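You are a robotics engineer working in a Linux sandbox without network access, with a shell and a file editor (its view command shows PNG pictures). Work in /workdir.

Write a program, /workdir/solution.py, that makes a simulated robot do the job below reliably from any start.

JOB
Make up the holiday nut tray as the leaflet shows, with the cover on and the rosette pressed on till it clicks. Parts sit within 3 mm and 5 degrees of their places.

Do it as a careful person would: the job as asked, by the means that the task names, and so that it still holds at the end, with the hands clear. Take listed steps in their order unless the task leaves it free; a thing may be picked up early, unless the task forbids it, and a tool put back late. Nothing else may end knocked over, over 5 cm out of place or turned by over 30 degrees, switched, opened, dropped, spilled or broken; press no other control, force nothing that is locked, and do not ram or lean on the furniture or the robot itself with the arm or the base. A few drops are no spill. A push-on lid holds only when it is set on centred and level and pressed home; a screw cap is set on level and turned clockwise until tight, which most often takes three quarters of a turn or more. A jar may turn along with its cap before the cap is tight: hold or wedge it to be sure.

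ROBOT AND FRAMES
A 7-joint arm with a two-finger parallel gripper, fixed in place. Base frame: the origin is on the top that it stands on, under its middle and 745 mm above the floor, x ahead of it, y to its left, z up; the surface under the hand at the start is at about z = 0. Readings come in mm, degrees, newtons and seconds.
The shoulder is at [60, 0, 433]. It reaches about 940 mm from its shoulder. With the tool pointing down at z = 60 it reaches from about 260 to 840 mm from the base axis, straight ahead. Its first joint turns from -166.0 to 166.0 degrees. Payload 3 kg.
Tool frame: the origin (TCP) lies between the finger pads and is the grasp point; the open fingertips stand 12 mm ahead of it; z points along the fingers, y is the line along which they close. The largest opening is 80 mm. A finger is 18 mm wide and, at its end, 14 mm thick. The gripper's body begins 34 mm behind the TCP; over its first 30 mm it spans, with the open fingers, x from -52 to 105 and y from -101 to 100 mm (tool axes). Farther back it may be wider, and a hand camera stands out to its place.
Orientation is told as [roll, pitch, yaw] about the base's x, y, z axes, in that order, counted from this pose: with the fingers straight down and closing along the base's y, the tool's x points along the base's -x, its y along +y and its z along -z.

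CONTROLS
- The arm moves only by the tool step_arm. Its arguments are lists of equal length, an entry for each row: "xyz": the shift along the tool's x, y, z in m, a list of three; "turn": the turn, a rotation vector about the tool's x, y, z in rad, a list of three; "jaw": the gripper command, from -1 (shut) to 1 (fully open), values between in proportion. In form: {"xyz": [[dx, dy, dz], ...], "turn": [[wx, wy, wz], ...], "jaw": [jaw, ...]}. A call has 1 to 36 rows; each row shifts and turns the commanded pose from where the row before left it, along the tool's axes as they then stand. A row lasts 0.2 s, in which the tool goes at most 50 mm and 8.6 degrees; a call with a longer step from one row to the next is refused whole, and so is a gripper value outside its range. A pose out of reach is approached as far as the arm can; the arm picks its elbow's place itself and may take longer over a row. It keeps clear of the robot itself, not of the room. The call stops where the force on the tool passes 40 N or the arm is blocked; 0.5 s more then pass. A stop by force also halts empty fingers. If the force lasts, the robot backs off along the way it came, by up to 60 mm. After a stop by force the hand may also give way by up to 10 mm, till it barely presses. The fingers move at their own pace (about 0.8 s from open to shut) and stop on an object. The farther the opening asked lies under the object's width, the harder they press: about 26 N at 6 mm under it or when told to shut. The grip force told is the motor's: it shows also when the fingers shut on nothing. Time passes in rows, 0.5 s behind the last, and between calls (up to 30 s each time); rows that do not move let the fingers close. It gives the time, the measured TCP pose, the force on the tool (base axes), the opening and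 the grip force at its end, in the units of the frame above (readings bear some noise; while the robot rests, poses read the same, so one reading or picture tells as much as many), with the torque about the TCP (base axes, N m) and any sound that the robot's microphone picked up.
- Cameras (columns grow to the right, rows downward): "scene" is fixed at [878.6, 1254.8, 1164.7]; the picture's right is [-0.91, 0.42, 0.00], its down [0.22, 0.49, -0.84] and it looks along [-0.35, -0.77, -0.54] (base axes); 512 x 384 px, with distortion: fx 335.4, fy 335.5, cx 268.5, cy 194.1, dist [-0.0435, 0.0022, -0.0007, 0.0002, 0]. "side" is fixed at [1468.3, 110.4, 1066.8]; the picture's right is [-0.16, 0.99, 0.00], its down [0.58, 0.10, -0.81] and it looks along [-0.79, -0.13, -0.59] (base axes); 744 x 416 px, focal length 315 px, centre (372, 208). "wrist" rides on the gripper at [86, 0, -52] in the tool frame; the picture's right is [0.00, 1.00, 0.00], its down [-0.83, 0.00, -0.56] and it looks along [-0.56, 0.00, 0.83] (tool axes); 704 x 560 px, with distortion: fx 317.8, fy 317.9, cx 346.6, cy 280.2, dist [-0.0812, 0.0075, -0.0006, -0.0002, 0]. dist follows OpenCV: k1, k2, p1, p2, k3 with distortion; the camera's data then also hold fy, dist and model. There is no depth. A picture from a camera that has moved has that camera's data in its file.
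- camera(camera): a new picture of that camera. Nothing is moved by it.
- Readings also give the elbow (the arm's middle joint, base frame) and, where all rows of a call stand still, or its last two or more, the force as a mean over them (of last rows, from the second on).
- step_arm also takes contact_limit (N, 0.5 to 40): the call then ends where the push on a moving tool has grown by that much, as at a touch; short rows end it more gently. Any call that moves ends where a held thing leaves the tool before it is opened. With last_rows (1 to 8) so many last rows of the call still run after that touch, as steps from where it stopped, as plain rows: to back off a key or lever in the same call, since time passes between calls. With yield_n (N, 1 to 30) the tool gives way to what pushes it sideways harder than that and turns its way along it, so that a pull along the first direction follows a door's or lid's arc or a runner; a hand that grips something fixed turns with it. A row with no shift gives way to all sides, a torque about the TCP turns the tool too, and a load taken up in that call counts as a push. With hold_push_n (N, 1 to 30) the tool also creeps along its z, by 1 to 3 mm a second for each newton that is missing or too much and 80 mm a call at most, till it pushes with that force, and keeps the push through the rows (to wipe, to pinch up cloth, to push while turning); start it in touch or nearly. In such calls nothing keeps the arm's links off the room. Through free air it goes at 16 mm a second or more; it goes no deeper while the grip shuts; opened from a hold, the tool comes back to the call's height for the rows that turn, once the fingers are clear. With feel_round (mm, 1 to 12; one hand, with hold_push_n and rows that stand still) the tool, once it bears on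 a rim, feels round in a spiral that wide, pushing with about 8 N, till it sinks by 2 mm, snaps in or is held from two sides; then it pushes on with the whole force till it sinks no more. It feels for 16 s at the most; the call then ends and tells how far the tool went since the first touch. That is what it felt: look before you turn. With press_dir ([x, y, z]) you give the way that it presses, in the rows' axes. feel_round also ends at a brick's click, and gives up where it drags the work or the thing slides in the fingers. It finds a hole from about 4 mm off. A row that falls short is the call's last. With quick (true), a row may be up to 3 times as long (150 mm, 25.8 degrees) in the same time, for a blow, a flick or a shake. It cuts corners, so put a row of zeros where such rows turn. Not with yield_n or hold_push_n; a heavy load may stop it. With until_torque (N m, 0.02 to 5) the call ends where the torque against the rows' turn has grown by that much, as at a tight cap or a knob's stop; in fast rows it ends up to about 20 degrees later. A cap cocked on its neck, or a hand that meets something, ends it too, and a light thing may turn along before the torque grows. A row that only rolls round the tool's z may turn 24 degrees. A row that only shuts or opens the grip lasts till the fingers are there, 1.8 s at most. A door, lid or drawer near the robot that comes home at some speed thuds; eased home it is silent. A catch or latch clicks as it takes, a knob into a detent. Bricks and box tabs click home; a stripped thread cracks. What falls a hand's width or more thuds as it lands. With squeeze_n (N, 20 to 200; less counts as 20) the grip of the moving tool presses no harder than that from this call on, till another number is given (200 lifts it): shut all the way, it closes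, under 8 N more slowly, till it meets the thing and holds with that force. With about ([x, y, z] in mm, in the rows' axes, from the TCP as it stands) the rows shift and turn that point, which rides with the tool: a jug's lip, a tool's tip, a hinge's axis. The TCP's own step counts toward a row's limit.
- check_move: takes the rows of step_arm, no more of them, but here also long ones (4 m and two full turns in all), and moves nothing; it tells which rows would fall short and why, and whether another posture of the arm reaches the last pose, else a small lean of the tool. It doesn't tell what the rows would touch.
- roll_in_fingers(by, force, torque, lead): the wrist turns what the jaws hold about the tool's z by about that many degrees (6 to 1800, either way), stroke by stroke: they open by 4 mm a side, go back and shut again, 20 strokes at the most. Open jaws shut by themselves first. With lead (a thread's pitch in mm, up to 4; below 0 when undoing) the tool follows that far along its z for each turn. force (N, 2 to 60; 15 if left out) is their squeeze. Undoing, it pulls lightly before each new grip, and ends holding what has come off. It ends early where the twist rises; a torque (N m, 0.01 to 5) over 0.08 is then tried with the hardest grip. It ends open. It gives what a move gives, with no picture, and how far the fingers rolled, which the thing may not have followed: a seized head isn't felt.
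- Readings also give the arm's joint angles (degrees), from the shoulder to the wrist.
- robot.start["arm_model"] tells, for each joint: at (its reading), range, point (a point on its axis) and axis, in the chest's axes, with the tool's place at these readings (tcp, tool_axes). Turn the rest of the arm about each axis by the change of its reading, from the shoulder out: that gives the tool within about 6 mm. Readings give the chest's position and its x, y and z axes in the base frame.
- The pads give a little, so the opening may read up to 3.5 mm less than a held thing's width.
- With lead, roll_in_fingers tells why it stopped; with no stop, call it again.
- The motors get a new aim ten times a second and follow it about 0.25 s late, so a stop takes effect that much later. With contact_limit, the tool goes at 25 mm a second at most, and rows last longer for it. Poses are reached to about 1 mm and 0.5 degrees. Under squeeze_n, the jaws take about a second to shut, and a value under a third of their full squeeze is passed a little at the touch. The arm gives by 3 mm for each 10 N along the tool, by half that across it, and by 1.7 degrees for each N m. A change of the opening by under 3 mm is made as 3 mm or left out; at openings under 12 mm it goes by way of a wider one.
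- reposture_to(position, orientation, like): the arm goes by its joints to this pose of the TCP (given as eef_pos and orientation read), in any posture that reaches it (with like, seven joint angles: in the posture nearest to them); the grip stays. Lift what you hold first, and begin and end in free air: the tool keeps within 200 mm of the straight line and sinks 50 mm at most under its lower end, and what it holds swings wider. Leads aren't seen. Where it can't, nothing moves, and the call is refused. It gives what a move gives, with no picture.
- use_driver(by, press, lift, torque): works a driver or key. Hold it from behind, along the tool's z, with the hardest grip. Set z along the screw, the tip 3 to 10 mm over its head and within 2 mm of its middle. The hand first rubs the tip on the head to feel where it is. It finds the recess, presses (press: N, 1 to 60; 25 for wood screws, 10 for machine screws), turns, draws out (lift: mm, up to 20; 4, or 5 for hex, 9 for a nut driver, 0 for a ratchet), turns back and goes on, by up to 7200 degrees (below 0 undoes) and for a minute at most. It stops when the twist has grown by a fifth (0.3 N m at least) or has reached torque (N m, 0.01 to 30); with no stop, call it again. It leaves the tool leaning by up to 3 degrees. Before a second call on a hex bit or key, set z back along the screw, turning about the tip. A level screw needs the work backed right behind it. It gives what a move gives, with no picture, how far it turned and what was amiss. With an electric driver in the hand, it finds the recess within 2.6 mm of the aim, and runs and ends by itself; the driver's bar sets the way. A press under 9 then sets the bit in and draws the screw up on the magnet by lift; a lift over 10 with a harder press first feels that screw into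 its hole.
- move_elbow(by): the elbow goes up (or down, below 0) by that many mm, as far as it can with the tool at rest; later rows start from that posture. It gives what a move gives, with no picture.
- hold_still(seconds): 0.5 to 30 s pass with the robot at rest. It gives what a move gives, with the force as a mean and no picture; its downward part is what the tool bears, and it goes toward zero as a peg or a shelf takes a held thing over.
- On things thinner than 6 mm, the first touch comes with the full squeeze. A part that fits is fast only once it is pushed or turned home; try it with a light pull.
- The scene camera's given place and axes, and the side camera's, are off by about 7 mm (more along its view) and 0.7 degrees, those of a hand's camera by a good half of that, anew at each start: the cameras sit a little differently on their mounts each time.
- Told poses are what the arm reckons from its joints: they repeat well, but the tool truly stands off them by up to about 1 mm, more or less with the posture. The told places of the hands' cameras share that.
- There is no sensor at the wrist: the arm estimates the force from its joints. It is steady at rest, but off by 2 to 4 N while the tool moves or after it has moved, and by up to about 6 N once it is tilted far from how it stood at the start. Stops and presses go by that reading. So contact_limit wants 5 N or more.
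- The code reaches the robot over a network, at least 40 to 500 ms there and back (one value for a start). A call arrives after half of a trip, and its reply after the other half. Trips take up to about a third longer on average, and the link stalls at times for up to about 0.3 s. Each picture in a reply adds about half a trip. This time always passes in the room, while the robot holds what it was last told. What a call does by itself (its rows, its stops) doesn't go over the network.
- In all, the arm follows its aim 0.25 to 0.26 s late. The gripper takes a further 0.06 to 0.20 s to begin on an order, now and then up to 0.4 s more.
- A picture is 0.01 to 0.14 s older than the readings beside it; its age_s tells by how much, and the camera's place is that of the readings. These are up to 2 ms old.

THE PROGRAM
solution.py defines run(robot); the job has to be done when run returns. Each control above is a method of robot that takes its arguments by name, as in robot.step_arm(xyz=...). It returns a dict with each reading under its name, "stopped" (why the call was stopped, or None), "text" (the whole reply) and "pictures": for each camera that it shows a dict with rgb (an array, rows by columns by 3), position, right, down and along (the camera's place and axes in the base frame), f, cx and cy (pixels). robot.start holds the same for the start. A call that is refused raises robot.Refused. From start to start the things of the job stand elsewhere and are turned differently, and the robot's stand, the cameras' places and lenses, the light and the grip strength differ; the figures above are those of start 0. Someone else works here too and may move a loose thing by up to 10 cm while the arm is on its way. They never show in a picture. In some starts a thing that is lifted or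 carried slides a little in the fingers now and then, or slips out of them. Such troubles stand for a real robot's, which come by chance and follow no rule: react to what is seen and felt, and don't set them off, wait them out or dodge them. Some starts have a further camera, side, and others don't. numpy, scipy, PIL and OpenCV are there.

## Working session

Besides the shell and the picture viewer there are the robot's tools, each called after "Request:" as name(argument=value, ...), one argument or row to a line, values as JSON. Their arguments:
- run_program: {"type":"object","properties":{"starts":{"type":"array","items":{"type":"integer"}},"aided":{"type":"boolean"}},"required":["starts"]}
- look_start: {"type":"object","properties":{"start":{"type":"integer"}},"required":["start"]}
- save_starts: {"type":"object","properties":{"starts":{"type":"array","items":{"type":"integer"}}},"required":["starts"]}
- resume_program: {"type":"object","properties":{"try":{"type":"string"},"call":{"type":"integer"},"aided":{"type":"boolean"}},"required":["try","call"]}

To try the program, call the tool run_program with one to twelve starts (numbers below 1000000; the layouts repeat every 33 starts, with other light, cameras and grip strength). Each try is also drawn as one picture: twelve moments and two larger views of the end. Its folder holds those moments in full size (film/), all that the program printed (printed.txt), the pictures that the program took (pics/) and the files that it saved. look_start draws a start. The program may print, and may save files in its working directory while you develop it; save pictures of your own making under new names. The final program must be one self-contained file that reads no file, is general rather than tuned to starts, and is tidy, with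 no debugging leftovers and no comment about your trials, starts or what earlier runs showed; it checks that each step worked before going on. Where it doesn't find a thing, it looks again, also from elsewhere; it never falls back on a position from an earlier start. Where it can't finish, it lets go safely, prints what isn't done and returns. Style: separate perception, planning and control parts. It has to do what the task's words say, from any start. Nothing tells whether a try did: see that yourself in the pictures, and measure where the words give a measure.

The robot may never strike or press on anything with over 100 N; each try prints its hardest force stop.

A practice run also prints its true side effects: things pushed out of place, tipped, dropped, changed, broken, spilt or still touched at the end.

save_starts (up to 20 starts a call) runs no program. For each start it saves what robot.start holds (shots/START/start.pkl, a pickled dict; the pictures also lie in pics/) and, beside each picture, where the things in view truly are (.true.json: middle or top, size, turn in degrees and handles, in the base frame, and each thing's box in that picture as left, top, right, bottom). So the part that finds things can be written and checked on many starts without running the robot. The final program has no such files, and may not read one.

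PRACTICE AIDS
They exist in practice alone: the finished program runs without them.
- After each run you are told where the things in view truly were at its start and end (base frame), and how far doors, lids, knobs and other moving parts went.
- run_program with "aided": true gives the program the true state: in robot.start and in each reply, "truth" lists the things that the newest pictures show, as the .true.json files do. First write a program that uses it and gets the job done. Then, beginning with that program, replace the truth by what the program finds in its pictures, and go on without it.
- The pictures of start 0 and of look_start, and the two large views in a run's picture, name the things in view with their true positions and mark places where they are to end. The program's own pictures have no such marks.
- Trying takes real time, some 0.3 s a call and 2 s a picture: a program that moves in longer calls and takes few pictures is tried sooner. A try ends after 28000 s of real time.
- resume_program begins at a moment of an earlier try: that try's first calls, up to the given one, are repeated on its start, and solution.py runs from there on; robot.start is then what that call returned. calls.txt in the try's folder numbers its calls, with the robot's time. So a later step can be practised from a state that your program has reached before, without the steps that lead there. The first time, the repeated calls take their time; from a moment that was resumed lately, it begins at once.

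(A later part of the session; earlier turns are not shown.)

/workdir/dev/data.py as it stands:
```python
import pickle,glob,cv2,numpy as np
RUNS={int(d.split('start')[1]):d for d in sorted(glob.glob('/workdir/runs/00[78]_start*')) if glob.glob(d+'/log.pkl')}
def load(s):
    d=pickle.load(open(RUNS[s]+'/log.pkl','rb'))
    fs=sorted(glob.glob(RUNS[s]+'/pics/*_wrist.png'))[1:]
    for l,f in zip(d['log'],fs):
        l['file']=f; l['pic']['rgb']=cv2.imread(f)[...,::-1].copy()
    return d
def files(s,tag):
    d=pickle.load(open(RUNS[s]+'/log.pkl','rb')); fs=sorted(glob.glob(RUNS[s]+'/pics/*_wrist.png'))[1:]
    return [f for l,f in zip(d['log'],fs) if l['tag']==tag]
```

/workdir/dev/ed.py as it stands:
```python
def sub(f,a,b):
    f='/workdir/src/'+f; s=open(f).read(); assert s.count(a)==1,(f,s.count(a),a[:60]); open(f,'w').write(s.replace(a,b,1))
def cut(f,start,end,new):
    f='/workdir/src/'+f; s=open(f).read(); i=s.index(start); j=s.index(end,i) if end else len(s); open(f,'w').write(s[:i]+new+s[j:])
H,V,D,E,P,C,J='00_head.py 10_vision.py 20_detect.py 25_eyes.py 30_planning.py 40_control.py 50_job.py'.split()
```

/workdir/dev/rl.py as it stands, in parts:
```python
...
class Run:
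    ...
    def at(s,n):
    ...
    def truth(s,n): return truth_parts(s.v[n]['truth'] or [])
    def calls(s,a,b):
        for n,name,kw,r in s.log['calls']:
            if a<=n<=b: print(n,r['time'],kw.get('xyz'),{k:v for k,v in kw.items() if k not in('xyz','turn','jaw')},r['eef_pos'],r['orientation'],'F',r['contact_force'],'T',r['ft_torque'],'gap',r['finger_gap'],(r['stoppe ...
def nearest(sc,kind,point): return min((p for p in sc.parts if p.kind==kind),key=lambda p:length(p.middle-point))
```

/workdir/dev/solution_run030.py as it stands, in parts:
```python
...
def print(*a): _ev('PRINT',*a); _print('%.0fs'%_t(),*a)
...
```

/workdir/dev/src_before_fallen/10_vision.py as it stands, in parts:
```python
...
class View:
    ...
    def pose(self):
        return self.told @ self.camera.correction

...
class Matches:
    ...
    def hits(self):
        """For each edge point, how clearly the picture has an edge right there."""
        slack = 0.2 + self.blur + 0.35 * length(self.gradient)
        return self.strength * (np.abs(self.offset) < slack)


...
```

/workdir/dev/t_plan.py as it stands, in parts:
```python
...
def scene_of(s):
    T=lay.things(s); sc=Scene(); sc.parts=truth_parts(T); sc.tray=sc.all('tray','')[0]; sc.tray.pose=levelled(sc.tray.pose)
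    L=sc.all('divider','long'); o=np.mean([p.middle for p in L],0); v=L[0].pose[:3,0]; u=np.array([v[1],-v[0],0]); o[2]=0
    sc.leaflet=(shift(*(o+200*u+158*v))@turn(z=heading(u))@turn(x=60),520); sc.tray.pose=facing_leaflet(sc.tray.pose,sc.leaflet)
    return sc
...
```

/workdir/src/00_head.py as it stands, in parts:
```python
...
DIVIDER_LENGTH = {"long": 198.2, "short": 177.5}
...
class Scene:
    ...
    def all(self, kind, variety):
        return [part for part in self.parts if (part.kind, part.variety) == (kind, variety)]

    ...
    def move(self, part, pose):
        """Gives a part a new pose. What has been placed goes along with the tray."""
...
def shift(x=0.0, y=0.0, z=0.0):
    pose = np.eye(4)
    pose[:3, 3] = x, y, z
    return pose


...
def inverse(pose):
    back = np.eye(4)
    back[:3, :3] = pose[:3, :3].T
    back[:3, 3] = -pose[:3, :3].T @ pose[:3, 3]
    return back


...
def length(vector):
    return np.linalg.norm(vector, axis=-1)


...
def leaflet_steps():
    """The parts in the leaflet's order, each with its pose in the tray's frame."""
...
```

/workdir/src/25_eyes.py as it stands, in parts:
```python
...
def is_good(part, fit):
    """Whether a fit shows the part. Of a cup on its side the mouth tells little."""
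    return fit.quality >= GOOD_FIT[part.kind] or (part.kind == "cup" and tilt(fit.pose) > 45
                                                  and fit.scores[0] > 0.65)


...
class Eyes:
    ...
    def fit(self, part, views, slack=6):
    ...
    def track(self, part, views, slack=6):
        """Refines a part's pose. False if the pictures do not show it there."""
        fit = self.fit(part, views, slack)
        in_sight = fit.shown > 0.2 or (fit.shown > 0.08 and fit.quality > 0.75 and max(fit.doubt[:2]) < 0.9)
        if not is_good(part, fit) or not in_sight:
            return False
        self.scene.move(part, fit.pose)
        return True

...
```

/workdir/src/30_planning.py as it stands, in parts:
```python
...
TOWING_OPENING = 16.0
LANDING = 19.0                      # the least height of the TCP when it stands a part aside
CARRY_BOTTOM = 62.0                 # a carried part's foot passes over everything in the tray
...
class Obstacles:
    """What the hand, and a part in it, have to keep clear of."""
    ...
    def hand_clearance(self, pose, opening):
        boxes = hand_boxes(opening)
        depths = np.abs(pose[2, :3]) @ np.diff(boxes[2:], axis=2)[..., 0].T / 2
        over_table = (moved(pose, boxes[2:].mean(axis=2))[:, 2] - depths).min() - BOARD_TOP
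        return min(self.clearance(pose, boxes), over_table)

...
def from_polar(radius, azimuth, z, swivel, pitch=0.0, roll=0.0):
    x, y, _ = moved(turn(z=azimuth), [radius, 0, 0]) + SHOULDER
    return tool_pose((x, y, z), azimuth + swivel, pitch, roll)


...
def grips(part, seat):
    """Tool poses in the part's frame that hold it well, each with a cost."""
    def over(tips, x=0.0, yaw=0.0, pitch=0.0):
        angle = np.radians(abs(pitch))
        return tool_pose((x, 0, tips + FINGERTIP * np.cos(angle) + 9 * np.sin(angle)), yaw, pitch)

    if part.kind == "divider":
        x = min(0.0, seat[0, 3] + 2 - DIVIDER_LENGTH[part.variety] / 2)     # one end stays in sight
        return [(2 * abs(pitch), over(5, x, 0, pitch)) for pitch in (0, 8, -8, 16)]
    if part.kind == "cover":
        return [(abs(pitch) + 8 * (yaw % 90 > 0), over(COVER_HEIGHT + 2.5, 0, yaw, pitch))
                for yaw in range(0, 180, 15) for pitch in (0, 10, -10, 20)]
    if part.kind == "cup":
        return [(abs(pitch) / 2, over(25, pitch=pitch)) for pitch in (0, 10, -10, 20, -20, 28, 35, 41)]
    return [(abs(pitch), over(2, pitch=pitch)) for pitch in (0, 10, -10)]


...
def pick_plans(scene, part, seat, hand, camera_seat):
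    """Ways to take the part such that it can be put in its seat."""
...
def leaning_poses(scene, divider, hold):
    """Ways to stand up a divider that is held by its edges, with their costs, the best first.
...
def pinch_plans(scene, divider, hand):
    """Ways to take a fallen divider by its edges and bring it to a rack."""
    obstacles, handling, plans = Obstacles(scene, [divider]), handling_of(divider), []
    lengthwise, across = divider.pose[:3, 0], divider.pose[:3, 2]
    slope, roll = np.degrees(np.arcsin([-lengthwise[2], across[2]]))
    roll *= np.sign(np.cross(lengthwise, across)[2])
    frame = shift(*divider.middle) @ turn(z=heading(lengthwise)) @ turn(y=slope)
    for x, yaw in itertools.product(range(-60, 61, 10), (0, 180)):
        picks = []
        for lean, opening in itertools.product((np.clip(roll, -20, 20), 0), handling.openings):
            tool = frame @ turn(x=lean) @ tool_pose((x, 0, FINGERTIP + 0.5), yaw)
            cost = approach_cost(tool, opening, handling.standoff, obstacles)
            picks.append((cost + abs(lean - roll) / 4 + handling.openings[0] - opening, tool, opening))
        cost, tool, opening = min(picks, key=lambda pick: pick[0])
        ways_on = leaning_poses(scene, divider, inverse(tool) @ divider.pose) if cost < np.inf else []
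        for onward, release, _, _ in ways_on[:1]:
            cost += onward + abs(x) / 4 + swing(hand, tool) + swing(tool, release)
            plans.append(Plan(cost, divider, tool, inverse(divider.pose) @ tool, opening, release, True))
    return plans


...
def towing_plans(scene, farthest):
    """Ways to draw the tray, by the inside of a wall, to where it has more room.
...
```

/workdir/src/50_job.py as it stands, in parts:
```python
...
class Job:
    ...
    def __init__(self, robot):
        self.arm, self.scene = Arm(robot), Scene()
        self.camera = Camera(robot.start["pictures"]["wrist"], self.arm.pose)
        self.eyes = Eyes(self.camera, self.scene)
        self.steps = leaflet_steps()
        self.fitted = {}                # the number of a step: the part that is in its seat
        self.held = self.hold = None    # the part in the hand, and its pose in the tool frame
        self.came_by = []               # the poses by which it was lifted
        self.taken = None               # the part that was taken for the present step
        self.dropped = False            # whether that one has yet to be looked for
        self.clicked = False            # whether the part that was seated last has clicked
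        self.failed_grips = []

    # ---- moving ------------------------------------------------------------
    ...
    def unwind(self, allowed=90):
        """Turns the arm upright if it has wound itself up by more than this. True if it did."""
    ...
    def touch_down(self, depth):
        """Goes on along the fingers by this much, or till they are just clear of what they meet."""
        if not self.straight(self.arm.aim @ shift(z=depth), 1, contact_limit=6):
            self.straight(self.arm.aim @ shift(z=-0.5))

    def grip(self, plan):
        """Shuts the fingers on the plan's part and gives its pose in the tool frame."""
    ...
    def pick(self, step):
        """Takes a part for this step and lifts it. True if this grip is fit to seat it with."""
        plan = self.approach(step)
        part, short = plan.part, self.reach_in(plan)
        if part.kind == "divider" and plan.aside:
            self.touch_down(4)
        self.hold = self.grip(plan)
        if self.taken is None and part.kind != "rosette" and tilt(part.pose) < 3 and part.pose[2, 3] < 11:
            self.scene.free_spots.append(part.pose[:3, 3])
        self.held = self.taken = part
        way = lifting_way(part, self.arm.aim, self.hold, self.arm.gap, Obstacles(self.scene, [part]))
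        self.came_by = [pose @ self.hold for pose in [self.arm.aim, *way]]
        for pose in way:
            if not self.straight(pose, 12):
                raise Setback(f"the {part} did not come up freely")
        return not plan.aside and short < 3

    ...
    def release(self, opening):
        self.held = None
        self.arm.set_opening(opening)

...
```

```bash
cd /workdir && for s in 54 56 59; do echo == $s; grep -v "plan \|  hand" runs/032_start$s/events.txt | cut -c1-190 | awk '$1>80' | head -42; done
```

```text
== 54
  83.6 #53 INJECT drop row 4 15
  87.3 #54 PRINT Setback: the long divider slipped out of the fingers.
 101.7 #64   recognise long divider True 3 [578.2, 125.0, 34.1] err[0.2, -0.0, 2.1] tilt 103.6/96 dyaw 0.3
 101.7 #65 ASIDE tilt104->90 long divider cost48 [535.0, 14.0, 46.0, -31.0, 3.0, -14.0] -> [592.0, 14.0, 30.0, 121.0, -0.0, 0.0] 44
 106.7 #68   fit long divider q0.88 [0.93, 0.87, 0.83] shown1.00 moved [0.2, 1.1, 0.6, 0.0, 0.1, -0.2] err[0.5, 0.3, 0.9] tilt 103.6/96 dyaw 0.3
 106.7 #69 ASIDE tilt104->90 long divider cost49 [536.0, 14.0, 45.0, -32.0, 3.0, -14.0] -> [592.0, 14.0, 30.0, 121.0, 0.0, 0.0] 44
 118.2 #77 stop stopped in row 16: contact heard None [580.7, 127.6, 40.6] F [-2.1, 0.2, 0.6] gap 20.8
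 125.6 #80 ASIDE tilt104->90 long divider cost48 [535.0, 14.0, 45.0, -32.0, 3.0, -14.0] -> [592.0, 14.0, 30.0, 121.0, -0.0, 0.0] 44
 127.7 #83   fit long divider q0.73 [0.6, 0.87, 0.73] shown0.93 moved [2.0, -11.9, 1.4, -0.0, -0.2, 7.0] err[2.0, 1.5, 12.3] tilt 103.5/96 dyaw -1.2
 127.7 #84 ASIDE tilt104->90 long divider cost46 [492.0, 18.0, 67.0, -37.0, 10.0, -14.0] -> [594.0, 14.0, 30.0, 121.0, 0.0, 0.0] 44
 130.3 #87   fit long divider q0.82 [0.74, 0.9, 0.83] shown0.93 moved [-2.2, 2.9, 0.7, 0.0, 0.0, -2.7] err[-0.6, 2.3, 9.8] tilt 103.5/96 dyaw -0.5
 130.3 #88 ASIDE tilt104->90 long divider cost45 [489.0, 18.0, 61.0, -36.0, 7.0, -14.0] -> [594.0, 14.0, 30.0, 121.0, -0.0, 0.0] 44
 140.5 #93 PRINT Setback: the fingers did not close on the long divider.
 142.5 #95 ASIDE tilt104->90 long divider cost47 [538.0, 14.0, 54.0, -33.0, 7.0, -14.0] -> [592.0, 14.0, 30.0, 121.0, -0.0, 0.0] 44
 145.2 #98   fit long divider q0.89 [0.93, 0.9, 0.83] shown1.00 moved [2.4, 8.8, 0.4, 0.0, 0.3, -4.0] err[0.1, 0.4, 0.9] tilt 103.5/96 dyaw 0.1
 145.2 #98   fit green cup q0.00 [0.0, 0.0] shown0.00 moved [0.0, -0.3, 0.1, 0.6, -0.5, -0.0] err[-0.6, -0.2, 0.0] tilt 0.0/0
 145.2 #99 ASIDE tilt104->90 long divider cost49 [538.0, 14.0, 45.0, -32.0, 3.0, -14.0] -> [592.0, 14.0, 30.0, 121.0, -0.0, 0.0] 44
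 157.1 #107 stop stopped in row 16: contact heard None [581.2, 128.8, 40.4] F [-2.3, -0.3, 0.7] gap 20.8
 164.1 #110 ASIDE tilt103->90 long divider cost47 [538.0, 14.0, 45.0, -32.0, 3.0, -13.0] -> [592.0, 14.0, 30.0, 121.0, -0.0, 0.0] 44
 166.1 #113   fit long divider q0.88 [0.94, 0.87, 0.83] shown1.00 moved [0.1, 0.8, 0.2, 0.0, -0.0, -0.5] err[0.3, 0.3, 0.5] tilt 103.5/96 dyaw 0.2
 166.1 #114 ASIDE tilt103->90 long divider cost49 [538.0, 14.0, 45.0, -32.0, 3.0, -13.0] -> [592.0, 14.0, 30.0, 121.0, -0.0, 0.0] 44
 177.9 #122 stop stopped in row 16: contact heard None [581.7, 130.5, 40.2] F [-1.1, 1.6, 1.3] gap 20.8
 185.1 #125 ASIDE tilt103->90 long divider cost48 [538.0, 14.0, 45.0, -32.0, 3.0, -13.0] -> [592.0, 14.0, 30.0, 121.0, 0.0, 0.0] 44
 187.2 #128   fit long divider q0.87 [0.94, 0.87, 0.8] shown1.00 moved [-0.1, -0.2, 1.2, -0.0, -0.0, 0.1] err[0.4, -0.1, 0.6] tilt 103.5/96 dyaw 0.2
 187.2 #129 ASIDE tilt103->90 long divider cost49 [538.0, 14.0, 45.0, -32.0, 3.0, -13.0] -> [592.0, 14.0, 30.0, 121.0, -0.0, 0.0] 44
 205.6 #139 PRINT Stopping: the long divider could not be put in its place.
 207.9 #141 PRINT Not done: long divider, long divider, short divider, short divider, red cup, blue cup, green cup, white cup, purple cup, white cup, green cup, blue cup, red cup, cover, ros
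 207.9 #141 JUDGE BAD worst 436.2 long divider 152.1, long divider 163.9, short divider 205.1, short divider 146.7, red cup 278.4, blue cup 262.4, green cup 346.3, white cup 202.0, purple cu
== 56
  89.5 #53 INJECT drop row 1 15
  93.4 #54 PRINT Setback: the long divider slipped out of the fingers.
 108.6 #64   recognise long divider True 3 [575.3, 125.2, 24.6] err[0.3, 0.2, 0.6] tilt 3.0/3 dyaw -0.2
 114.1 #68   fit long divider q0.99 [0.99] shown1.00 moved [0.2, 0.8, 0.0, -0.0, -0.0, -0.0] err[1.0, 0.7, 0.7] tilt 3.1/3 dyaw -0.2
 127.8 #76   fit tray q0.96 [0.96] shown0.81 moved [-0.5, -0.2, 0.3, -0.0, 0.0, -0.0] err[0.7, 1.5, 0.3] tilt 0.0/0 dyaw 0.0
 145.1 #81 stop stopped in row 9: contact heard None [484.9, -9.7, 31.8] F [-0.7, -1.2, -1.6] gap 2.4
 154.1 #86   fit tray q0.93 [0.93] shown0.93 moved [0.6, 0.1, -0.2, -0.0, -0.0, 0.0] err[0.3, 1.0, 0.0] tilt 0.0/0 dyaw 0.0
 154.1 #86 SITS long divider 0.6 q0.89 [0.89] shown0.83 [-0.0, 0.0, 0.2, -0.0, 0.2, -0.0] err[0.5, 0.9, 0.2] tilt 0.3/0 dyaw 0.0
 157.1 #88 POSTURE True [-65.0, 0.0, 53.0, 125.0, -41.0, 0.0, -98.0] [-61.0, -0.0, 51.0, 125.0, -38.0, 0.0, -100.0]
 160.0 #89 POSTURE True [-11.0, 20.0, 0.0, 75.0, 0.0, 85.0, -139.0] [-12.0, 20.0, 0.0, 75.0, -0.0, 85.0, -138.0]
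 172.3 #98   recognise long divider True 3 [606.3, 160.2, 19.8] err[0.3, 1.2, 0.8] tilt 0.1/0 dyaw 0.0
 172.3 #98 PRINT Setback: no way was found to take the long divider.
 178.6 #103   fit long divider q0.42 [0.96, 0.0, 0.29] shown0.69 moved [1.7, -0.3, -0.8, 0.1, 0.0, -0.0] err[-0.7, 2.6, -0.0] tilt 0.0/0 dyaw 0.0
 178.6 #103   recognise long divider False 1 [606.3, 160.2, 19.8] err[0.3, 1.2, 0.8] tilt 0.1/0 dyaw 0.0
 178.6 #103 PRINT The long divider is not where it was; looking for it.
 195.2 #112   recognise long divider True 3 [606.3, 160.1, 20.3] err[0.3, 1.1, 1.3] tilt 0.2/0 dyaw 0.0
 200.4 #116   fit long divider q0.36 [0.95, 0.0, 0.14] shown0.69 moved [1.4, -0.4, -1.3, -0.2, -0.1, -0.0] err[-0.4, 2.4, 0.0] tilt 0.0/0 dyaw 0.0
 200.4 #116   recognise long divider False 1 [606.3, 160.1, 20.3] err[0.3, 1.1, 1.3] tilt 0.2/0 dyaw 0.0
 200.4 #116 PRINT The long divider is not where it was; looking for it.
 217.0 #125   recognise long divider True 3 [606.4, 160.1, 20.2] err[0.4, 1.1, 1.2] tilt 0.2/0 dyaw 0.1
 222.5 #129   fit long divider q0.42 [0.97, 0.0, 0.29] shown0.69 moved [1.5, -0.2, -1.2, 0.2, 0.1, -0.1] err[-0.5, 2.3, 0.0] tilt 0.0/0 dyaw 0.0
 222.5 #129   recognise long divider False 1 [606.4, 160.1, 20.2] err[0.4, 1.1, 1.2] tilt 0.2/0 dyaw 0.1
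 222.5 #129 PRINT The long divider is not where it was; looking for it.
 239.1 #138   recognise long divider True 3 [606.3, 160.1, 20.0] err[0.3, 1.1, 1.0] tilt 0.3/0 dyaw 0.0
 244.3 #142   fit long divider q0.38 [0.97, 0.0, 0.19] shown0.69 moved [1.8, -0.3, -1.0, 0.2, -0.2, -0.0] err[-0.7, 2.5, -0.0] tilt 0.0/0 dyaw 0.0
 244.3 #142   recognise long divider False 1 [606.3, 160.1, 20.0] err[0.3, 1.1, 1.0] tilt 0.3/0 dyaw 0.0
 244.3 #142 PRINT The long divider is not where it was; looking for it.
 260.9 #151   recognise long divider True 3 [606.3, 160.0, 20.5] err[0.3, 1.0, 1.5] tilt 0.3/0 dyaw 0.0
 260.9 #152 PRINT Setback: the hand did not get to the long divider.
 267.1 #157   fit long divider q0.43 [0.97, 0.0, 0.33] shown0.69 moved [1.4, -0.3, -1.5, 0.3, 0.0, -0.1] err[-0.4, 2.3, 0.0] tilt 0.0/0 dyaw -0.0
 267.1 #157   recognise long divider False 1 [606.3, 160.0, 20.5] err[0.3, 1.0, 1.5] tilt 0.3/0 dyaw 0.0
 267.1 #157 PRINT The long divider is not where it was; looking for it.
 283.7 #166   recognise long divider True 3 [606.3, 159.9, 20.5] err[0.3, 0.9, 1.5] tilt 0.5/0 dyaw 0.1
 288.7 #170   fit long divider q0.61 [0.97, 0.0, 0.86] shown0.71 moved [1.7, -0.2, -1.5, 0.5, 0.0, -0.1] err[-0.7, 2.3, -0.0] tilt 0.0/0 dyaw 0.0
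 288.7 #170   fit white cup q0.00 [0.0, 0.0] shown0.00 moved [0.0, 0.0, 0.0, 0.0, 0.0, 0.0] err[0.2, 0.4, -0.9] tilt 15.4/14
 305.9 #179   recognise long divider True 3 [606.3, 160.1, 19.9] err[0.3, 1.1, 0.9] tilt 0.4/0 dyaw 0.1
 305.9 #179 PRINT Setback: no way was found to take the long divider.
 312.1 #184   fit long divider q0.46 [0.98, 0.0, 0.4] shown0.69 moved [1.5, -0.2, -0.9, 0.4, -0.1, -0.1] err[-0.6, 2.3, 0.0] tilt 0.0/0 dyaw -0.0
 312.1 #184   recognise long divider False 1 [606.3, 160.1, 19.9] err[0.3, 1.1, 0.9] tilt 0.4/0 dyaw 0.1
 312.1 #184 PRINT The long divider is not where it was; looking for it.
 328.7 #193   recognise long divider True 3 [606.4, 160.1, 20.2] err[0.4, 1.1, 1.2] tilt 0.3/0 dyaw 0.0
 334.0 #197   fit long divider q0.44 [0.98, 0.0, 0.33] shown0.69 moved [1.7, -0.1, -1.2, 0.1, -0.3, -0.0] err[-0.7, 2.4, 0.0] tilt 0.0/0 dyaw -0.0
== 59
  89.3 #47   fit long divider q0.84 [0.98, 0.67, 0.89] shown0.71 moved [-0.3, 0.1, 0.4, 0.9, -0.1, 0.0] err[0.9, 0.5, -0.0] tilt 0.1/0 dyaw -0.0
 101.1 #53 INJECT drop row 7 15
 105.4 #54 PRINT Setback: the long divider slipped out of the fingers.
 122.8 #64   recognise long divider True 3 [551.4, 58.1, 44.1] err[0.4, 0.1, 0.1] tilt 11.3/11 dyaw -0.2
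 133.3 #68   fit long divider q0.94 [0.94] shown1.00 moved [-0.1, -0.5, -0.0, -0.0, -0.0, 0.1] err[0.4, -0.4, 0.1] tilt 11.3/11 dyaw -0.2
 148.6 #76   fit tray q0.93 [0.93] shown0.81 moved [-0.3, -0.2, 0.4, -0.0, 0.0, 0.0] err[-0.1, 0.5, 0.4] tilt 0.0/0 dyaw -0.2
 167.1 #81 stop stopped in row 11: contact heard None [487.6, -11.2, 31.4] F [0.7, -0.4, 1.4] gap 2.4
 177.8 #86   fit tray q0.93 [0.93] shown0.96 moved [0.7, 0.4, 0.0, -0.0, -0.0, 0.0] err[-0.3, -0.2, 0.4] tilt 0.0/0 dyaw -0.2
 177.8 #86 SITS long divider 0.7 q0.89 [0.89] shown0.83 [-0.1, 0.0, 0.2, -0.0, 0.3, -0.0] err[0.0, -0.1, 0.6] tilt 0.3/0 dyaw -0.2
 181.9 #90   fit long divider q0.82 [0.98, 0.83, 0.67] shown0.71 moved [0.0, 0.6, 0.3, 0.6, -0.1, 0.1] err[0.4, -0.5, -0.0] tilt 0.0/0 dyaw -0.0
 181.9 #90   fit blue cup q0.03 [0.04, 0.02] shown1.00 moved [-3.9, -8.0, 1.5, -16.0, 3.1, 0.2] err[-26.0, 18.2, 0.6] tilt 16.4/0
 181.9 #90   recognise blue cup True 1 [677.2, 187.7, 27.3] err[-0.8, 0.7, 0.3] tilt 0.2/0
 193.5 #96 INJECT drop row 9 15
 197.8 #97 PRINT Setback: the long divider slipped out of the fingers.
 215.1 #107   recognise long divider True 3 [479.5, 52.7, 38.1] err[0.5, 0.7, 0.1] tilt 8.0/8 dyaw 0.1
 223.8 #109 POSTURE True [-102.0, 0.0, 108.0, 125.0, 8.0, 0.0, -6.0] [-99.0, 0.0, 105.0, 125.0, 6.0, 0.0, -4.0]
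 227.8 #110 POSTURE True [6.0, 20.0, 0.0, 75.0, 0.0, 85.0, 2.0] [6.0, 20.0, 1.0, 75.0, -0.0, 85.0, 2.0]
 232.3 #114   fit long divider q0.97 [0.97] shown1.00 moved [-1.4, -0.0, 0.0, -0.0, 0.0, -0.0] err[-0.2, -0.5, -0.0] tilt 8.0/8 dyaw 0.1
 245.1 #122   fit tray q0.95 [0.95] shown0.77 moved [-0.7, -0.3, -0.1, 0.0, 0.0, -0.0] err[-0.0, 0.5, 0.3] tilt 0.0/0 dyaw -0.2
 264.6 #128 stop stopped in row 11: contact heard None [448.2, 30.2, 31.0] F [-0.5, -0.3, 2.0] gap 2.4
 275.1 #133   fit tray q0.97 [0.97] shown0.92 moved [0.5, -0.2, 0.2, -0.0, -0.0, -0.0] err[-0.6, 0.3, 0.5] tilt 0.0/0 dyaw -0.3
 275.1 #133 SITS long divider 0.2 q0.91 [0.91] shown0.83 [-0.0, 0.0, 0.1, -0.0, 0.1, -0.0] err[0.1, 0.2, 0.6] tilt 0.1/0 dyaw -0.3
 279.1 #137   fit short divider q0.67 [0.98, 0.37, 0.67] shown0.69 moved [0.4, 0.6, 0.2, -0.7, 0.3, 0.1] err[-0.0, 0.0, 0.0] tilt 0.0/0 dyaw 0.0
 290.5 #143 INJECT drop row 1 11
 294.0 #144 PRINT Setback: the short divider slipped out of the fingers.
 308.9 #154   recognise short divider False 3 [496.7, 37.5, 19.0] err[115.7, 152.5, 0.0] tilt 0.0/0 dyaw -2.2
 323.8 #160   recognise short divider False 5 [496.7, 37.5, 19.0] err[115.7, 152.5, 0.0] tilt 0.0/0 dyaw -2.2
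 376.1 #194   recognise short divider True 11 [377.2, -126.9, 9.5] err[3.2, 3.1, -9.5] tilt 20.4/0 dyaw 0.1
 399.2 #203   recognise short divider False 3 [377.2, -126.9, 9.5] err[3.2, 3.1, -9.5] tilt 20.4/0 dyaw 0.1
 413.4 #209   recognise short divider True 5 [375.0, -129.8, 21.0] err[1.0, 0.2, 2.0] tilt 1.5/0 dyaw -0.0
 413.4 #209 PRINT Setback: no way was found to take the short divider.
 421.3 #212 POSTURE True [7.0, 0.0, -36.0, 125.0, -50.0, 0.0, -94.0] [6.0, -0.0, -34.0, 125.0, -50.0, 0.0, -94.0]
 424.4 #213 POSTURE True [-29.0, 20.0, 0.0, 75.0, 0.0, 85.0, -144.0] [-28.0, 20.0, -1.0, 75.0, 0.0, 85.0, -145.0]
 438.4 #222   recognise short divider True 3 [374.0, -129.7, 20.8] err[0.0, 0.3, 1.8] tilt 0.2/0 dyaw -0.0
 438.4 #222 PRINT Setback: no way was found to take the short divider.
 458.9 #232   recognise short divider True 3 [374.1, -129.8, 20.2] err[0.1, 0.2, 1.2] tilt 0.6/0 dyaw -0.1
 458.9 #232 PRINT Setback: no way was found to take the short divider.
 465.8 #235 POSTURE True [-50.0, 0.0, 29.0, 125.0, 6.0, 0.0, -4.0] [-46.0, -0.0, 24.0, 125.0, 6.0, 0.0, -5.0]
 468.9 #236 POSTURE True [-22.0, 20.0, 0.0, 75.0, 0.0, 85.0, 2.0] [-22.0, 20.0, 1.0, 75.0, -0.0, 85.0, 1.0]
 485.7 #245   recognise short divider True 3 [374.1, -129.6, 20.0] err[0.1, 0.4, 1.0] tilt 0.3/0 dyaw -0.1
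 485.7 #245 PRINT Setback: no way was found to take the short divider.
 507.3 #255   recognise short divider True 3 [374.3, -129.7, 20.9] err[0.3, 0.3, 1.9] tilt 0.1/0 dyaw -0.1
```

```bash
cd /workdir/dev && cat > t_b.py <<'EOF'
from rl import *
R=Run('032_start56'); v,sc,e=R.at(103)
d=nearest(sc,'divider',[606,160,19]); T=min((p for p in R.truth(103) if p.kind=='divider'),key=lambda p:length(p.middle-d.middle))
f=e.fit(d,[v]); im=v.rgb[...,::-1].copy(); s=3; im=cv2.resize(im,None,fx=s,fy=s,interpolation=cv2.INTER_CUBIC)
for m in f.found:
    for p,h in zip(m.pixels,m.hits()): cv2.circle(im,tuple(np.round(p*s+1).astype(int)),1,(0,255,0) if h>.5 else (0,0,255),-1)
print([len(m.points) for m in f.found],f.scores)
cv2.imwrite('/tmp/l.png',cv2.resize(im[:1500,600:1800],None,fx=.66,fy=.66,interpolation=cv2.INTER_AREA))
R=Run('032_start54'); R.calls(69,78)
EOF
python3 t_b.py | cut -c1-200; ls; sed -n 1,40p ../lay.py | head -30
```

```text
[132, 4, 4] [np.float64(0.9643389116138664), np.float64(0.0), np.float64(0.28699031472206116)]
70 109.4 5 {} [582.9, 132.9, 70.9] [-13.5, 3.2, -17.7] F [-1.8, 0.6, 0.5] T [-0.18, -0.07, 0.29] gap 43.7  
71 112.6 13 {'contact_limit': 7} [579.9, 127.6, 44.9] [-13.5, 3.3, -17.7] F [-1.2, 0.5, 1.2] T [-0.16, -0.13, 0.2] gap 43.7  
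72 114.4 6 {'contact_limit': 6} [579.8, 126.6, 40.7] [-13.5, 3.3, -17.7] F [-1.1, -0.9, 0.9] T [-0.08, -0.09, 0.29] gap 43.7  
73 115.5 1 {'squeeze_n': 30} [579.8, 126.5, 40.7] [-13.5, 3.3, -17.7] F [-1.0, -0.8, 1.0] T [-0.09, -0.09, 0.29] gap 20.8  
74 117.1 5 {} [578.9, 126.5, 79.4] [-13.5, 3.3, -17.7] F [-0.7, 0.0, 0.7] T [-0.08, -0.21, -0.02] gap 20.8  
76 118.2 2 {} [579.1, 126.5, 79.4] [-13.5, 3.3, -17.7] F [-0.8, 0.0, 0.7] T [-0.08, -0.22, -0.02] gap 20.8  
77 122.3 16 {'contact_limit': 7} [580.7, 127.6, 40.6] [-13.5, 3.2, -17.7] F [-2.1, 0.2, 0.6] T [-0.23, -0.14, 0.29] gap 20.8 stopped in row 16: the force on the tool changed by as much  
78 123.4 1 {} [580.5, 127.0, 40.6] [-13.5, 3.2, -17.7] F [-1.7, 0.0, -0.6] T [-0.16, -0.1, 0.21] gap 30.9  
a.py
ba.py
build.py
cal.pkl
cam.py
cams0.pkl
col.pkl
collect.py
colstat.py
data.py
dims.py
drop.txt
e.py
e1.py
ed.py
env.py
hooks.py
jplot.py
judge.py
lib0.py
mont.py
orth.py
resume.py
rl.py
solution_run024.py
solution_run030.py
src_before_fallen
stress.txt
t_b.py
t_c1.py
t_c2.py
t_cal.py
t_cov.py
t_det.py
t_div.py
t_h.py
t_h2.py
t_hand.py
t_l1.py
t_lean.py
t_loose.py
t_maps.py
t_mem.py
t_p2.py
t_pinch.py
t_place.py
t_plan.py
t_r1.py
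t_r2.py
t_r3.py
t_r4.py
t_r5.py
t_r6.py
t_ros.py
t_ros2.py
t_shapes.py
t_shapes2.py
t_traydims.py
t_x.py
t_y.py
top.py
x1.py
x_reach.py
import json,glob,pickle,numpy as np
def things(s):
    th={}
    for c in ['scene','side','wrist']:
        try: d=json.load(open(f'/workdir/shots/{s}/pics/000_{c}.true.json'))
        except: continue
        for t in d['things']:
            th.setdefault((t['name'],tuple(t['centre'])),t)
    return list(th.values())
if __name__=='__main__':
  for s in range(33):
    th=things(s)
    d=pickle.load(open(f'/workdir/shots/{s}/start.pkl','rb'))
    L=np.array([t['centre'][:2] for t in th if t['name']=='long divider']); S=np.array([t['centre'][:2] for t in th if t['name']=='short divider'])
    yaw=[t['yaw'] for t in th if t['name']=='long divider'][0]
    a=np.radians(yaw); v=np.array([np.cos(a),np.sin(a)]); u=np.array([v[1],-v[0]])
    o=L.mean(0)
    f=lambda p:[int(round((np.array(p[:2])-o)@u)),int(round((np.array(p[:2])-o)@v))]
    g=lambda n:([t for t in th if t['name']==n]+[dict(centre=[0,0,0],yaw=0,tilt=-1,foot_top_z=[0,0])])[0]
    tr,cv,ro=g('marble tray'),g('tray cover'),g('rosette')
    cups=[t for t in th if 'cup' in t['name']]
    C=np.array([c['centre'][:2] for c in cups]); D=np.linalg.norm(C[:,None]-C[None],axis=2)+1e3*np.eye(len(C))
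    w=lambda x:int((x-yaw+180)%360-180)
    print(s,len(th),len(d['pictures']),'yaw',yaw,'base',f([0,0]),'S',f(S.mean(0)),'tray',f(tr['centre']),w(tr['yaw']),'r%d'%np.hypot(*tr['centre'][:2]),'cov',f(cv['centre']),w(cv['yaw']),cv['tilt'],'r%d'%np.hypot(*cv['centre'][:2]),'ros',f(ro['centre']),ro['tilt'],ro['foot_top_z'][0],'r%d'%np.hypot(*ro['centre'][:2]),'cups r %d..%d'%(np.hypot(*C.T).min(),np.hypot(*C.T).max()),'dmin %d'%D.min(),[int(c['tilt']) for c in cups if c['tilt']])
```

View /tmp/l.png

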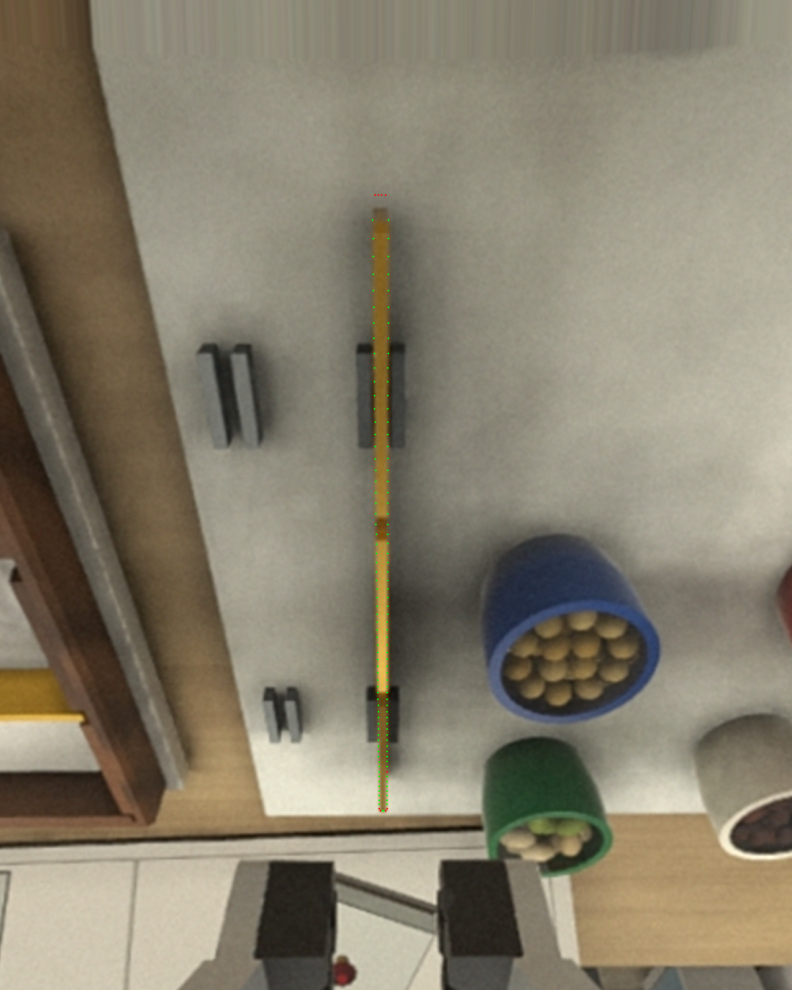

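```bash
cd /workdir/dev && cat env.py | head -40; cat t_plan.py | head -50
```

```text
import sys,glob,time,os; sys.path[:0]=['/workdir/dev','/workdir']
import data, pickle
for _f in sorted(glob.glob('/workdir/src/*.py')): exec(compile(open(_f).read(),_f,'exec'))
np.set_printoptions(precision=2,suppress=True,linewidth=170)
COL={'hazelnut':'red','chickpea':'blue','pistachio':'green','raisin':'white','turkish':'purple'}
def truth_parts(T):
    parts=[]
    for t in T:
        n=t['name']; k=n.split()[-1]
        if k not in ('tray','divider','cup','cover','rosette'): continue
        v=COL[n.split()[0]] if k=='cup' else n.split()[0] if k=='divider' else ''
        p=Part(k,v,np.eye(4)); c=t['centre']; p.pose=shift(c[0],c[1],c[2]-p.height/2)@turn(z=t['yaw']); p.tilt=t['tilt']; parts.append(p)
    return parts
def load_start(s,cal=True):
    d=data.load(s); st=pickle.load(open(f'/workdir/shots/{s}/start.pkl','rb'))
    r,p,y=st['orientation']
    cam=Camera(st['pictures']['wrist'],tool_pose(st['eef_pos'],y,p,r))
    views=[]
    for l in d['log']:
        v=View(cam,l['pic'],l['gap']); v.tag=l['tag']; v.file=l['file']; views.append(v)
    if cal and os.path.exists('/workdir/dev/cal.pkl'):
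        cam.correction=pickle.load(open('/workdir/dev/cal.pkl','rb'))[s]; cam.calibrated=True
    return cam,views,truth_parts(d['truth'])
def grid(ims,cols,out,sc=1):
    ims=[cv2.resize(i,None,fx=sc,fy=sc,interpolation=cv2.INTER_AREA if sc<1 else cv2.INTER_CUBIC) for i in ims]
    ims=[np.dstack([i]*3) if i.ndim==2 else i for i in ims]
    h=max(i.shape[0] for i in ims); w=max(i.shape[1] for i in ims)
    ims=[cv2.copyMakeBorder(i,0,h-i.shape[0],0,w-i.shape[1],0) for i in ims]
    while len(ims)%cols: ims.append(ims[0]*0)
    cv2.imwrite(out,np.vstack([np.hstack(ims[i:i+cols]) for i in range(0,len(ims),cols)])[...,::-1])
def overlay(view,found,zoom=3,size=None,gain=1.0,text=''):
    P=np.vstack([m.pixels for m in found]); c=(P.min(0)+P.max(0))/2
    size=size or int((P.max(0)-P.min(0)).max()+24)
    if zoom>20: zoom=zoom/size
    o=c-size/2
    M=np.array([[zoom,0,-o[0]*zoom],[0,zoom,-o[1]*zoom]])
    im=cv2.warpAffine(np.clip(view.rgb*gain,0,255).astype(np.uint8),M,(int(size*zoom),)*2,flags=cv2.INTER_CUBIC)
    for m in found:
        for p,h in zip(m.pixels,m.hits()):
            cv2.circle(im,tuple(np.round((p-o)*zoom*16).astype(int)),20,(0,255,255) if h>0.5 else (255,0,255),-1,cv2.LINE_AA,4)
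from env import *
import lay
# offline: plan every step on every layout from true poses
def scene_of(s):
    T=lay.things(s); sc=Scene(); sc.parts=truth_parts(T); sc.tray=sc.all('tray','')[0]; sc.tray.pose=levelled(sc.tray.pose)
    L=sc.all('divider','long'); o=np.mean([p.middle for p in L],0); v=L[0].pose[:3,0]; u=np.array([v[1],-v[0],0]); o[2]=0
    sc.leaflet=(shift(*(o+200*u+158*v))@turn(z=heading(u))@turn(x=60),520); sc.tray.pose=facing_leaflet(sc.tray.pose,sc.leaflet)
    return sc
if __name__=='__main__':
  for s in ([int(a) for a in sys.argv[1:]] or range(33)):
    sc=scene_of(s); hand=from_polar(450,0,300,0); out=[]; t=time.time(); room=cover_room(sc,sc.tray.pose)
    tp=next(towing_plans(sc,40),None)
    if tp: out.append('TOW%.0f %.0f'%(room,length(tp[1]))); sc.move(sc.tray,shift(*tp[1])@sc.tray.pose); out.append('->%.0f r%.0f'%(cover_room(sc,sc.tray.pose),length((sc.tray.middle-SHOULDER)[:2])))
    for st in leaflet_steps():
        seat=sc.tray.pose@st.seat
        P=sorted([p for part in sc.all(st.kind,st.variety) if not part.placed for p in pick_plans(sc,part,seat,hand,shift(86,0,-52))],key=lambda p:p.cost)
        if not P: out.append('NONE-'+st.kind); continue
        p=P[0]; w=lifting_way(p.part,p.tool,inverse(p.grip),10,Obstacles(sc,[p.part]))
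        ok=next(ways(w[-1],shift(z=HOVER[st.kind])@p.release,Obstacles(sc,[p.part]),10,p.part,inverse(p.grip)),None) is not None
        out.append('%s%.0f%s%s'%(st.kind[:2],p.cost,'(out%.0f)'%length((w[1]-w[0])[:3,3]) if len(w)>1 else '','' if ok else 'NOWAY')); p.part.pose=p.release@inverse(p.grip); p.part.placed=True; hand=p.release
    print(s,' '.join(out),'t%.0f'%(time.time()-t),flush=True)
```

```bash
cd /workdir/dev && cat > e1.py <<'EOF'
from ed import *
sub(P,'''        return [(2 * abs(pitch), over(5, x, 0, pitch)) for pitch in (0, 8, -8, 16)]''',
'''        return [(2 * abs(pitch) + 3 * (tips - 5), over(tips, x, 0, pitch))
                for tips in (5, 10, 14) for pitch in (0, 8, -8, 16)]''')
sub(P,'''        ways_on = leaning_poses(scene, divider, inverse(tool) @ divider.pose) if cost < np.inf else []
''','''        deepest = inverse(tool @ shift(z=PINCH_DEPTH)) @ divider.pose
        ways_on = leaning_poses(scene, divider, deepest) if cost < np.inf else []
''')
sub(P,'''LANDING = 19.0 ''','''PINCH_DEPTH = 4.0                   # how far the fingertips feel on beyond the middle of a flat divider
LANDING = 19.0 ''')
sub(J,'self.touch_down(4)','self.touch_down(PINCH_DEPTH)')
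sub(E,'''        if not is_good(part, fit) or not in_sight:
''','''        lined_up = part.is_racked and fit.scores[0] > 0.9      # a divider's ends may mirror the board
        if not ((is_good(part, fit) or lined_up) and in_sight):
''')
sub(J,'''            self.failed_grips = []
            if not self.unwind(30)''','''            self.failed_grips, self.taken = [], None        # its twin may have to go first
            if not self.unwind(30)''')
EOF
python3 e1.py; sed -i "s/    return sc\$/    sc.racks=[levelled(p.pose,BOARD_TOP) for p in sc.parts if p.kind=='divider']\n    return sc/; s/out.append('%s%.0f%s%s'%(st.kind\[:2\],p.cost,/out.append('%s%.0f%s%s'%(st.kind[:2],p.cost if st.kind!='divider' else p.grip[2,3]-12,/" t_plan.py; (python3 t_plan.py $(seq 0 16) > /tmp/a.txt &  python3 t_plan.py $(seq 17 32) > /tmp/b.txt; wait); cat /tmp/a.txt /tmp/b.txt
```

```text
Still running in the background as job /tmp/bash_jobs.1000/eb0a47f8eb4c (pid 28917).
```

```bash
cat /tmp/a.txt /tmp/b.txt; top -bn1 | head -12
```

```text
0 di10 di5 di10 di10 cu20 cu22 cu36 cu21 cu54 cu27 cu36 cu21 cu21 co11 ro25 t38
1 di10 di5 di5 di10 cu20 cu21 cu22 cu20 cu60 cu33 cu36 cu21 cu21 co18 ro52 t38
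2 TOW20 30 ->15 r273 di10 di6 di5 di10 cu23 cu20 cu28 cu22 cu24 cu33 cu21 cu28 cu40 co11 ro14 t49
3 di10 di5 di5 di10 cu20 cu22 cu21 cu21 cu62 cu38 cu22 cu21 cu21 co15 ro16 t36
4 di10 di5 di5 di10 cu20 cu21 cu20 cu20 cu53 cu25 cu36 cu21 cu21 co16 ro25 t36
5 di10 di5 di5 di10 cu20 cu21 cu21 cu21 cu37 cu20 cu32 cu21 cu21 co16 ro25 t38
6 di10 di5 di5 di10 cu20 cu21 cu20 cu20 cu27 cu20 cu25 cu20 cu20 co12 ro22 t38
7 TOW20 20 ->12 r292 di10 di5 di5 di10 cu32 cu21 cu22 cu31 cu20 cu20 cu29 cu20 cu20 co9 ro10 t49
8 di10 di5 di5 di10 cu20 cu21 cu21 cu20 cu55 cu30 cu35 cu20 cu21 co13 ro31 t36
9 di10 di5 di10 di10 cu20 cu22 cu22 cu21 cu62 cu25 cu36 cu21 cu37 co14 ro36 t27
10 di10 di5 di5 di10 cu20 cu22 cu20 cu20 cu42 cu20 cu27 cu21 cu21 co16 ro22 t31
11 di10 di5 di5 di10 cu20 cu21 cu21 cu21 cu49 cu21 cu27 cu21 cu21 co16 ro22 t35
12 di10 di5 di5 di10 cu21 cu21 cu20 cu20 cu27 cu20 cu25 cu20 cu34 co15 ro22 t41
13 di5 di5 di5 di10 cu20 cu21 cu20 cu20 cu54 cu27 cu25 cu20 cu20 co13 ro25 t40
14 TOW-3 40 ->20 r294 di10 di5 di10 di10 cu20 cu21 cu21 cu21 cu20 cu20 cu30 cu30 cu30 co4 ro21 t41
17 di10 di5 di5 di10 cu20 cu21 cu21 cu21 cu55 cu20 cu32 cu20 cu21 co13 ro45 t43
18 di10 di5 di5 di10 cu20 cu22 cu20 cu20 cu71 cu20 cu27 cu20 cu27 co15 ro25 t35
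19 TOW4 30 ->20 r290 di10 di5 di10 di10 cu20 cu21 cu21 cu21 cu20 cu20 cu31 cu32 cu32 co9 NONE-rosette t44
20 di10 di5 di5 di10 cu20 cu22 cu22 cu21 cu44 cu20 cu25 cu20 cu20 co15 ro25 t34
21 di10 di5 di5 di10 cu20 cu21 cu21 cu20 cu41 cu20 cu27 cu20 cu20 co16 ro22 t39
22 di10 di5 di5 di10 cu20 cu21 cu26 cu20 cu20 cu20 cu31 cu42 cu20 co13 ro22 t32
23 di10 di5 di5 di10 cu20 cu21 cu22 cu21 cu49 cu20 cu27 cu21 cu22 co16 ro22 t36
24 di10 di5 di10 di10 cu20 cu21 cu23 cu26 cu58 cu41 cu35 cu26 cu20 co28(out40) ro34 t33
25 TOW20 40 ->20 r269 di10 di5 di10 di10 cu20 cu21 cu20 cu20 cu25 cu26 cu30 cu35 cu34 co11 ro44 t47
26 di10 di5 di5 di10 cu20 cu21 cu20 cu20 cu55 cu27 cu25 cu20 cu20 co13 ro29 t40
27 di10 di5 di5 di10 cu20 cu22 cu20 cu20 cu59 cu20 cu29 cu20 cu20 co16 ro22 t30
28 di10 di5 di5 di10 cu20 cu21 cu28 cu20 cu69 cu38 cu27 cu20 cu20 co16 ro38 t35
29 di10 di5 di5 di10 cu22 cu20 cu21 cu21 cu70 cu27 cu30 cu22 cu22 co15 ro25 t37
30 di10 di5 di10 di10 cu20 cu22 cu20 cu25 cu68 cu34 cu52 cu21 cu37 co26(out40) ro20 t29
31 di10 di5 di5 di10 cu20 cu21 cu28 cu20 cu60 cu23 cu33 cu21 cu20 co2 ro42 t38
32 di10 di5 di5 di10 cu20 cu21 cu20 cu20 cu60 cu27 cu31 cu20 cu21 co13 ro46 t32
top - 22:14:46 up 18:53,  0 users,  load average: 2.04, 1.88, 1.28
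Tasks: 84 total, 2 running, 82 sleep, 0 d-sleep, 0 stopped, 0 zombie
%Cpu(s): 51.2 us,  0.0 sy,  0.0 ni, 48.8 id,  0.0 wa,  0.0 hi,  0.0 si,  0.0 st 
MiB Mem :   3984.7 total,   3459.0 free,    398.8 used,    359.1 buff/cache     
MiB Swap:      0.0 total,      0.0 free,      0.0 used.   3585.9 avail Mem 

  PID USER      PR  NI    VIRT    RES    SHR S  %CPU  %MEM     TIME+ COMMAND
28923 agent     20   0  474700  86680  45168 R  98.9   2.1   9:10.60 python3.13
    1 root      10 -10   68072  14852   9984 S   0.0   0.4   3:54.43 process_a+
    2 root      20   0       0      0      0 S   0.0   0.0   0:00.02 kthreadd
    3 root      20   0       0      0      0 S   0.0   0.0   0:00.00 pool_work+
    4 root       0 -20       0      0      0 I   0.0   0.0   0:00.00 kworker/R+
```

```bash
cd /workdir/dev && cat > e1.py <<'EOF'
from ed import *
cut(P,'''        x = min(0.0, seat[0, 3] + 2''','''    if part.kind == "cover":
        return [(abs(pitch) + 8''','''        in_sight = min(0.0, seat[0, 3] + 2 - DIVIDER_LENGTH[part.variety] / 2)      # one end shows
        return [(cost + 2 * abs(pitch), over(tips, x, 0, pitch)) for pitch in (0, 8, -8, 16) for cost, tips, x
                in ((0, 5, in_sight), (60, 10, in_sight), (100, 14, in_sight), (140, 10, 33))]
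''')
EOF
python3 e1.py; cat > t_plan2.py <<'EOF'
from t_plan import *
for s in range(33):
    sc=scene_of(s); hand=from_polar(450,0,300,0); out=[]
    tp=next(towing_plans(sc,40),None)
    if tp: sc.move(sc.tray,shift(*tp[1])@sc.tray.pose)
    for st in leaflet_steps()[:4]:
        seat=sc.tray.pose@st.seat
        P=sorted([p for part in sc.all(st.kind,st.variety) if not part.placed for p in pick_plans(sc,part,seat,hand,shift(86,0,-52))],key=lambda p:p.cost)
        if not P: out.append('NONE'); continue
        p=P[0]; out.append('%.0f/%d/%.0f'%(p.grip[2,3]-12,p.opening,Obstacles(sc,[p.part]).hand_clearance(p.tool,p.opening))); p.part.pose=p.release@inverse(p.grip); p.part.placed=True; hand=p.release
    print(s,' '.join(out),end=' | ',flush=True)
EOF
timeout 500 python3 t_plan2.py
```

```text
0 5/16/10 5/24/19 5/24/6 5/24/6 | 1 5/16/9 5/24/13 5/16/6 5/24/6 | 2 5/16/9 6/24/11 5/16/6 5/24/6 | 3 5/16/10 5/24/13 5/16/6 5/24/6 | 4 5/16/10 5/24/13 5/16/6 5/24/6 | 5 5/16/10 5/16/7 5/16/6 5/24/6 | 6 5/16/10 5/24/13 5/16/6 5/24/6 | 7 5/16/9 5/24/13 5/16/6 5/24/6 | 8 5/16/7 5/24/12 5/16/6 5/24/6 | 9 5/16/10 5/24/20 5/24/6 5/24/6 | 10 5/16/2 5/24/7 5/16/6 5/24/6 | 11 5/16/9 5/24/13 5/16/6 5/24/6 | 12 5/16/10 5/24/7 5/16/6 5/24/6 | 13 5/16/7 5/24/13 5/16/6 5/24/6 | 14 5/16/10 5/24/13 5/16/6 5/24/6 | 15 5/16/9 5/24/13 5/16/6 5/24/6 | 16 5/16/9 5/24/10 5/16/6 5/24/6 | 17 5/16/10 5/24/16 5/16/6 5/24/6 | 18 5/16/10 5/24/11 5/16/6 5/24/6 | 19 5/16/10 5/24/8 5/16/6 5/24/6 | 20 5/16/10 5/24/13 5/16/6 5/24/6 | 21 5/16/10 5/24/13 5/16/6 5/24/6 | 22 5/16/9 5/24/20 5/16/6 5/24/6 | 23 5/16/10 10/16/3 5/16/6 5/24/6 | 24 5/16/10 5/24/13 5/16/6 5/24/6 | 25 5/16/9 5/24/13 5/24/6 5/24/6 | 26 5/16/10 5/24/13 5/16/6 5/24/6 | 27 5/16/2 5/24/13 5/16/6 5/24/6 | 28 5/16/10 5/24/13 5/16/6 5/24/6 | 29 5/24/1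 5/24/13 5/16/6 5/24/6 | 30 5/16/3 5/24/13 5/16/6 5/24/6 | 31 5/16/9 6/16/1 5/16/6 5/24/6 | 32 5/16/9 5/24/13 5/16/6 5/24/6 | 
```

```bash
cd /workdir && ./mk && awk 'length>110 {print FILENAME": "FNR": "length}' src/*.py | wc -l; awk 'length>100' src/*.py | wc -l; awk 'length>110 {print FILENAME":"FNR": "$0}' src/*.py; cat dev/judge.py | head -30; tail -5 runs/032_start60/calls.txt | cut -c1-200
```

```text
2496 lines
10
104
src/20_detect.py:111:         tops = [tuple(cells[len(cells) // 2]) for cells in (np.argwhere(labels == i + 1) for i in range(found))]
src/20_detect.py:138:     return lambda x, y: [(np.hypot(x, y) < 0.85 * size, 1), (between(np.hypot(x, y), size + 7, size + 16), -1)]
src/20_detect.py:210:             variety, fit = divider_fit(spot @ shift(z=z) @ turn(x=roll) @ shift(z=-DIVIDER_HEIGHT / 2), near, True)
src/20_detect.py:257:         rough = [Fit(looks(part.kind, part.variety), shift(*middle) @ lie @ shift(z=-part.height / 2), near[:3],
src/25_eyes.py:93:         sights, least = self.sights(views, part), 0.7 if part.kind == "divider" else 0.85 * GOOD_FIT[part.kind]
src/30_planning.py:152:         if (max(abs(lifted[0]), abs(upright[0])) < 160 and min(pose[2, 3] for pose in poses) > start[2, 3] - 15
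src/30_planning.py:298:         poses = [tool_pose(spot + LANDING * UP, yaw, pitch) for spot in spots[:3] for yaw in range(0, 360, 30)]
src/30_planning.py:492:     for quarter, slant, distance in itertools.product(range(4), range(-16, 17, 4), range(10, farthest + 1, 10)):
src/50_job.py:248:         self.move(paced([self.arm.aim, plan.tool @ shift(z=-0.8 * HANDLING[plan.part.kind].standoff), near], 25))
src/50_job.py:456:                 error = self.eyes.seat_error(part, self.seat(step), views + first if error < np.inf else views)
107 175.8 s camera
108 177.6 s step_arm
109 179.2 s step_arm
110 179.9 s step_arm
111 180.0 s camera
```

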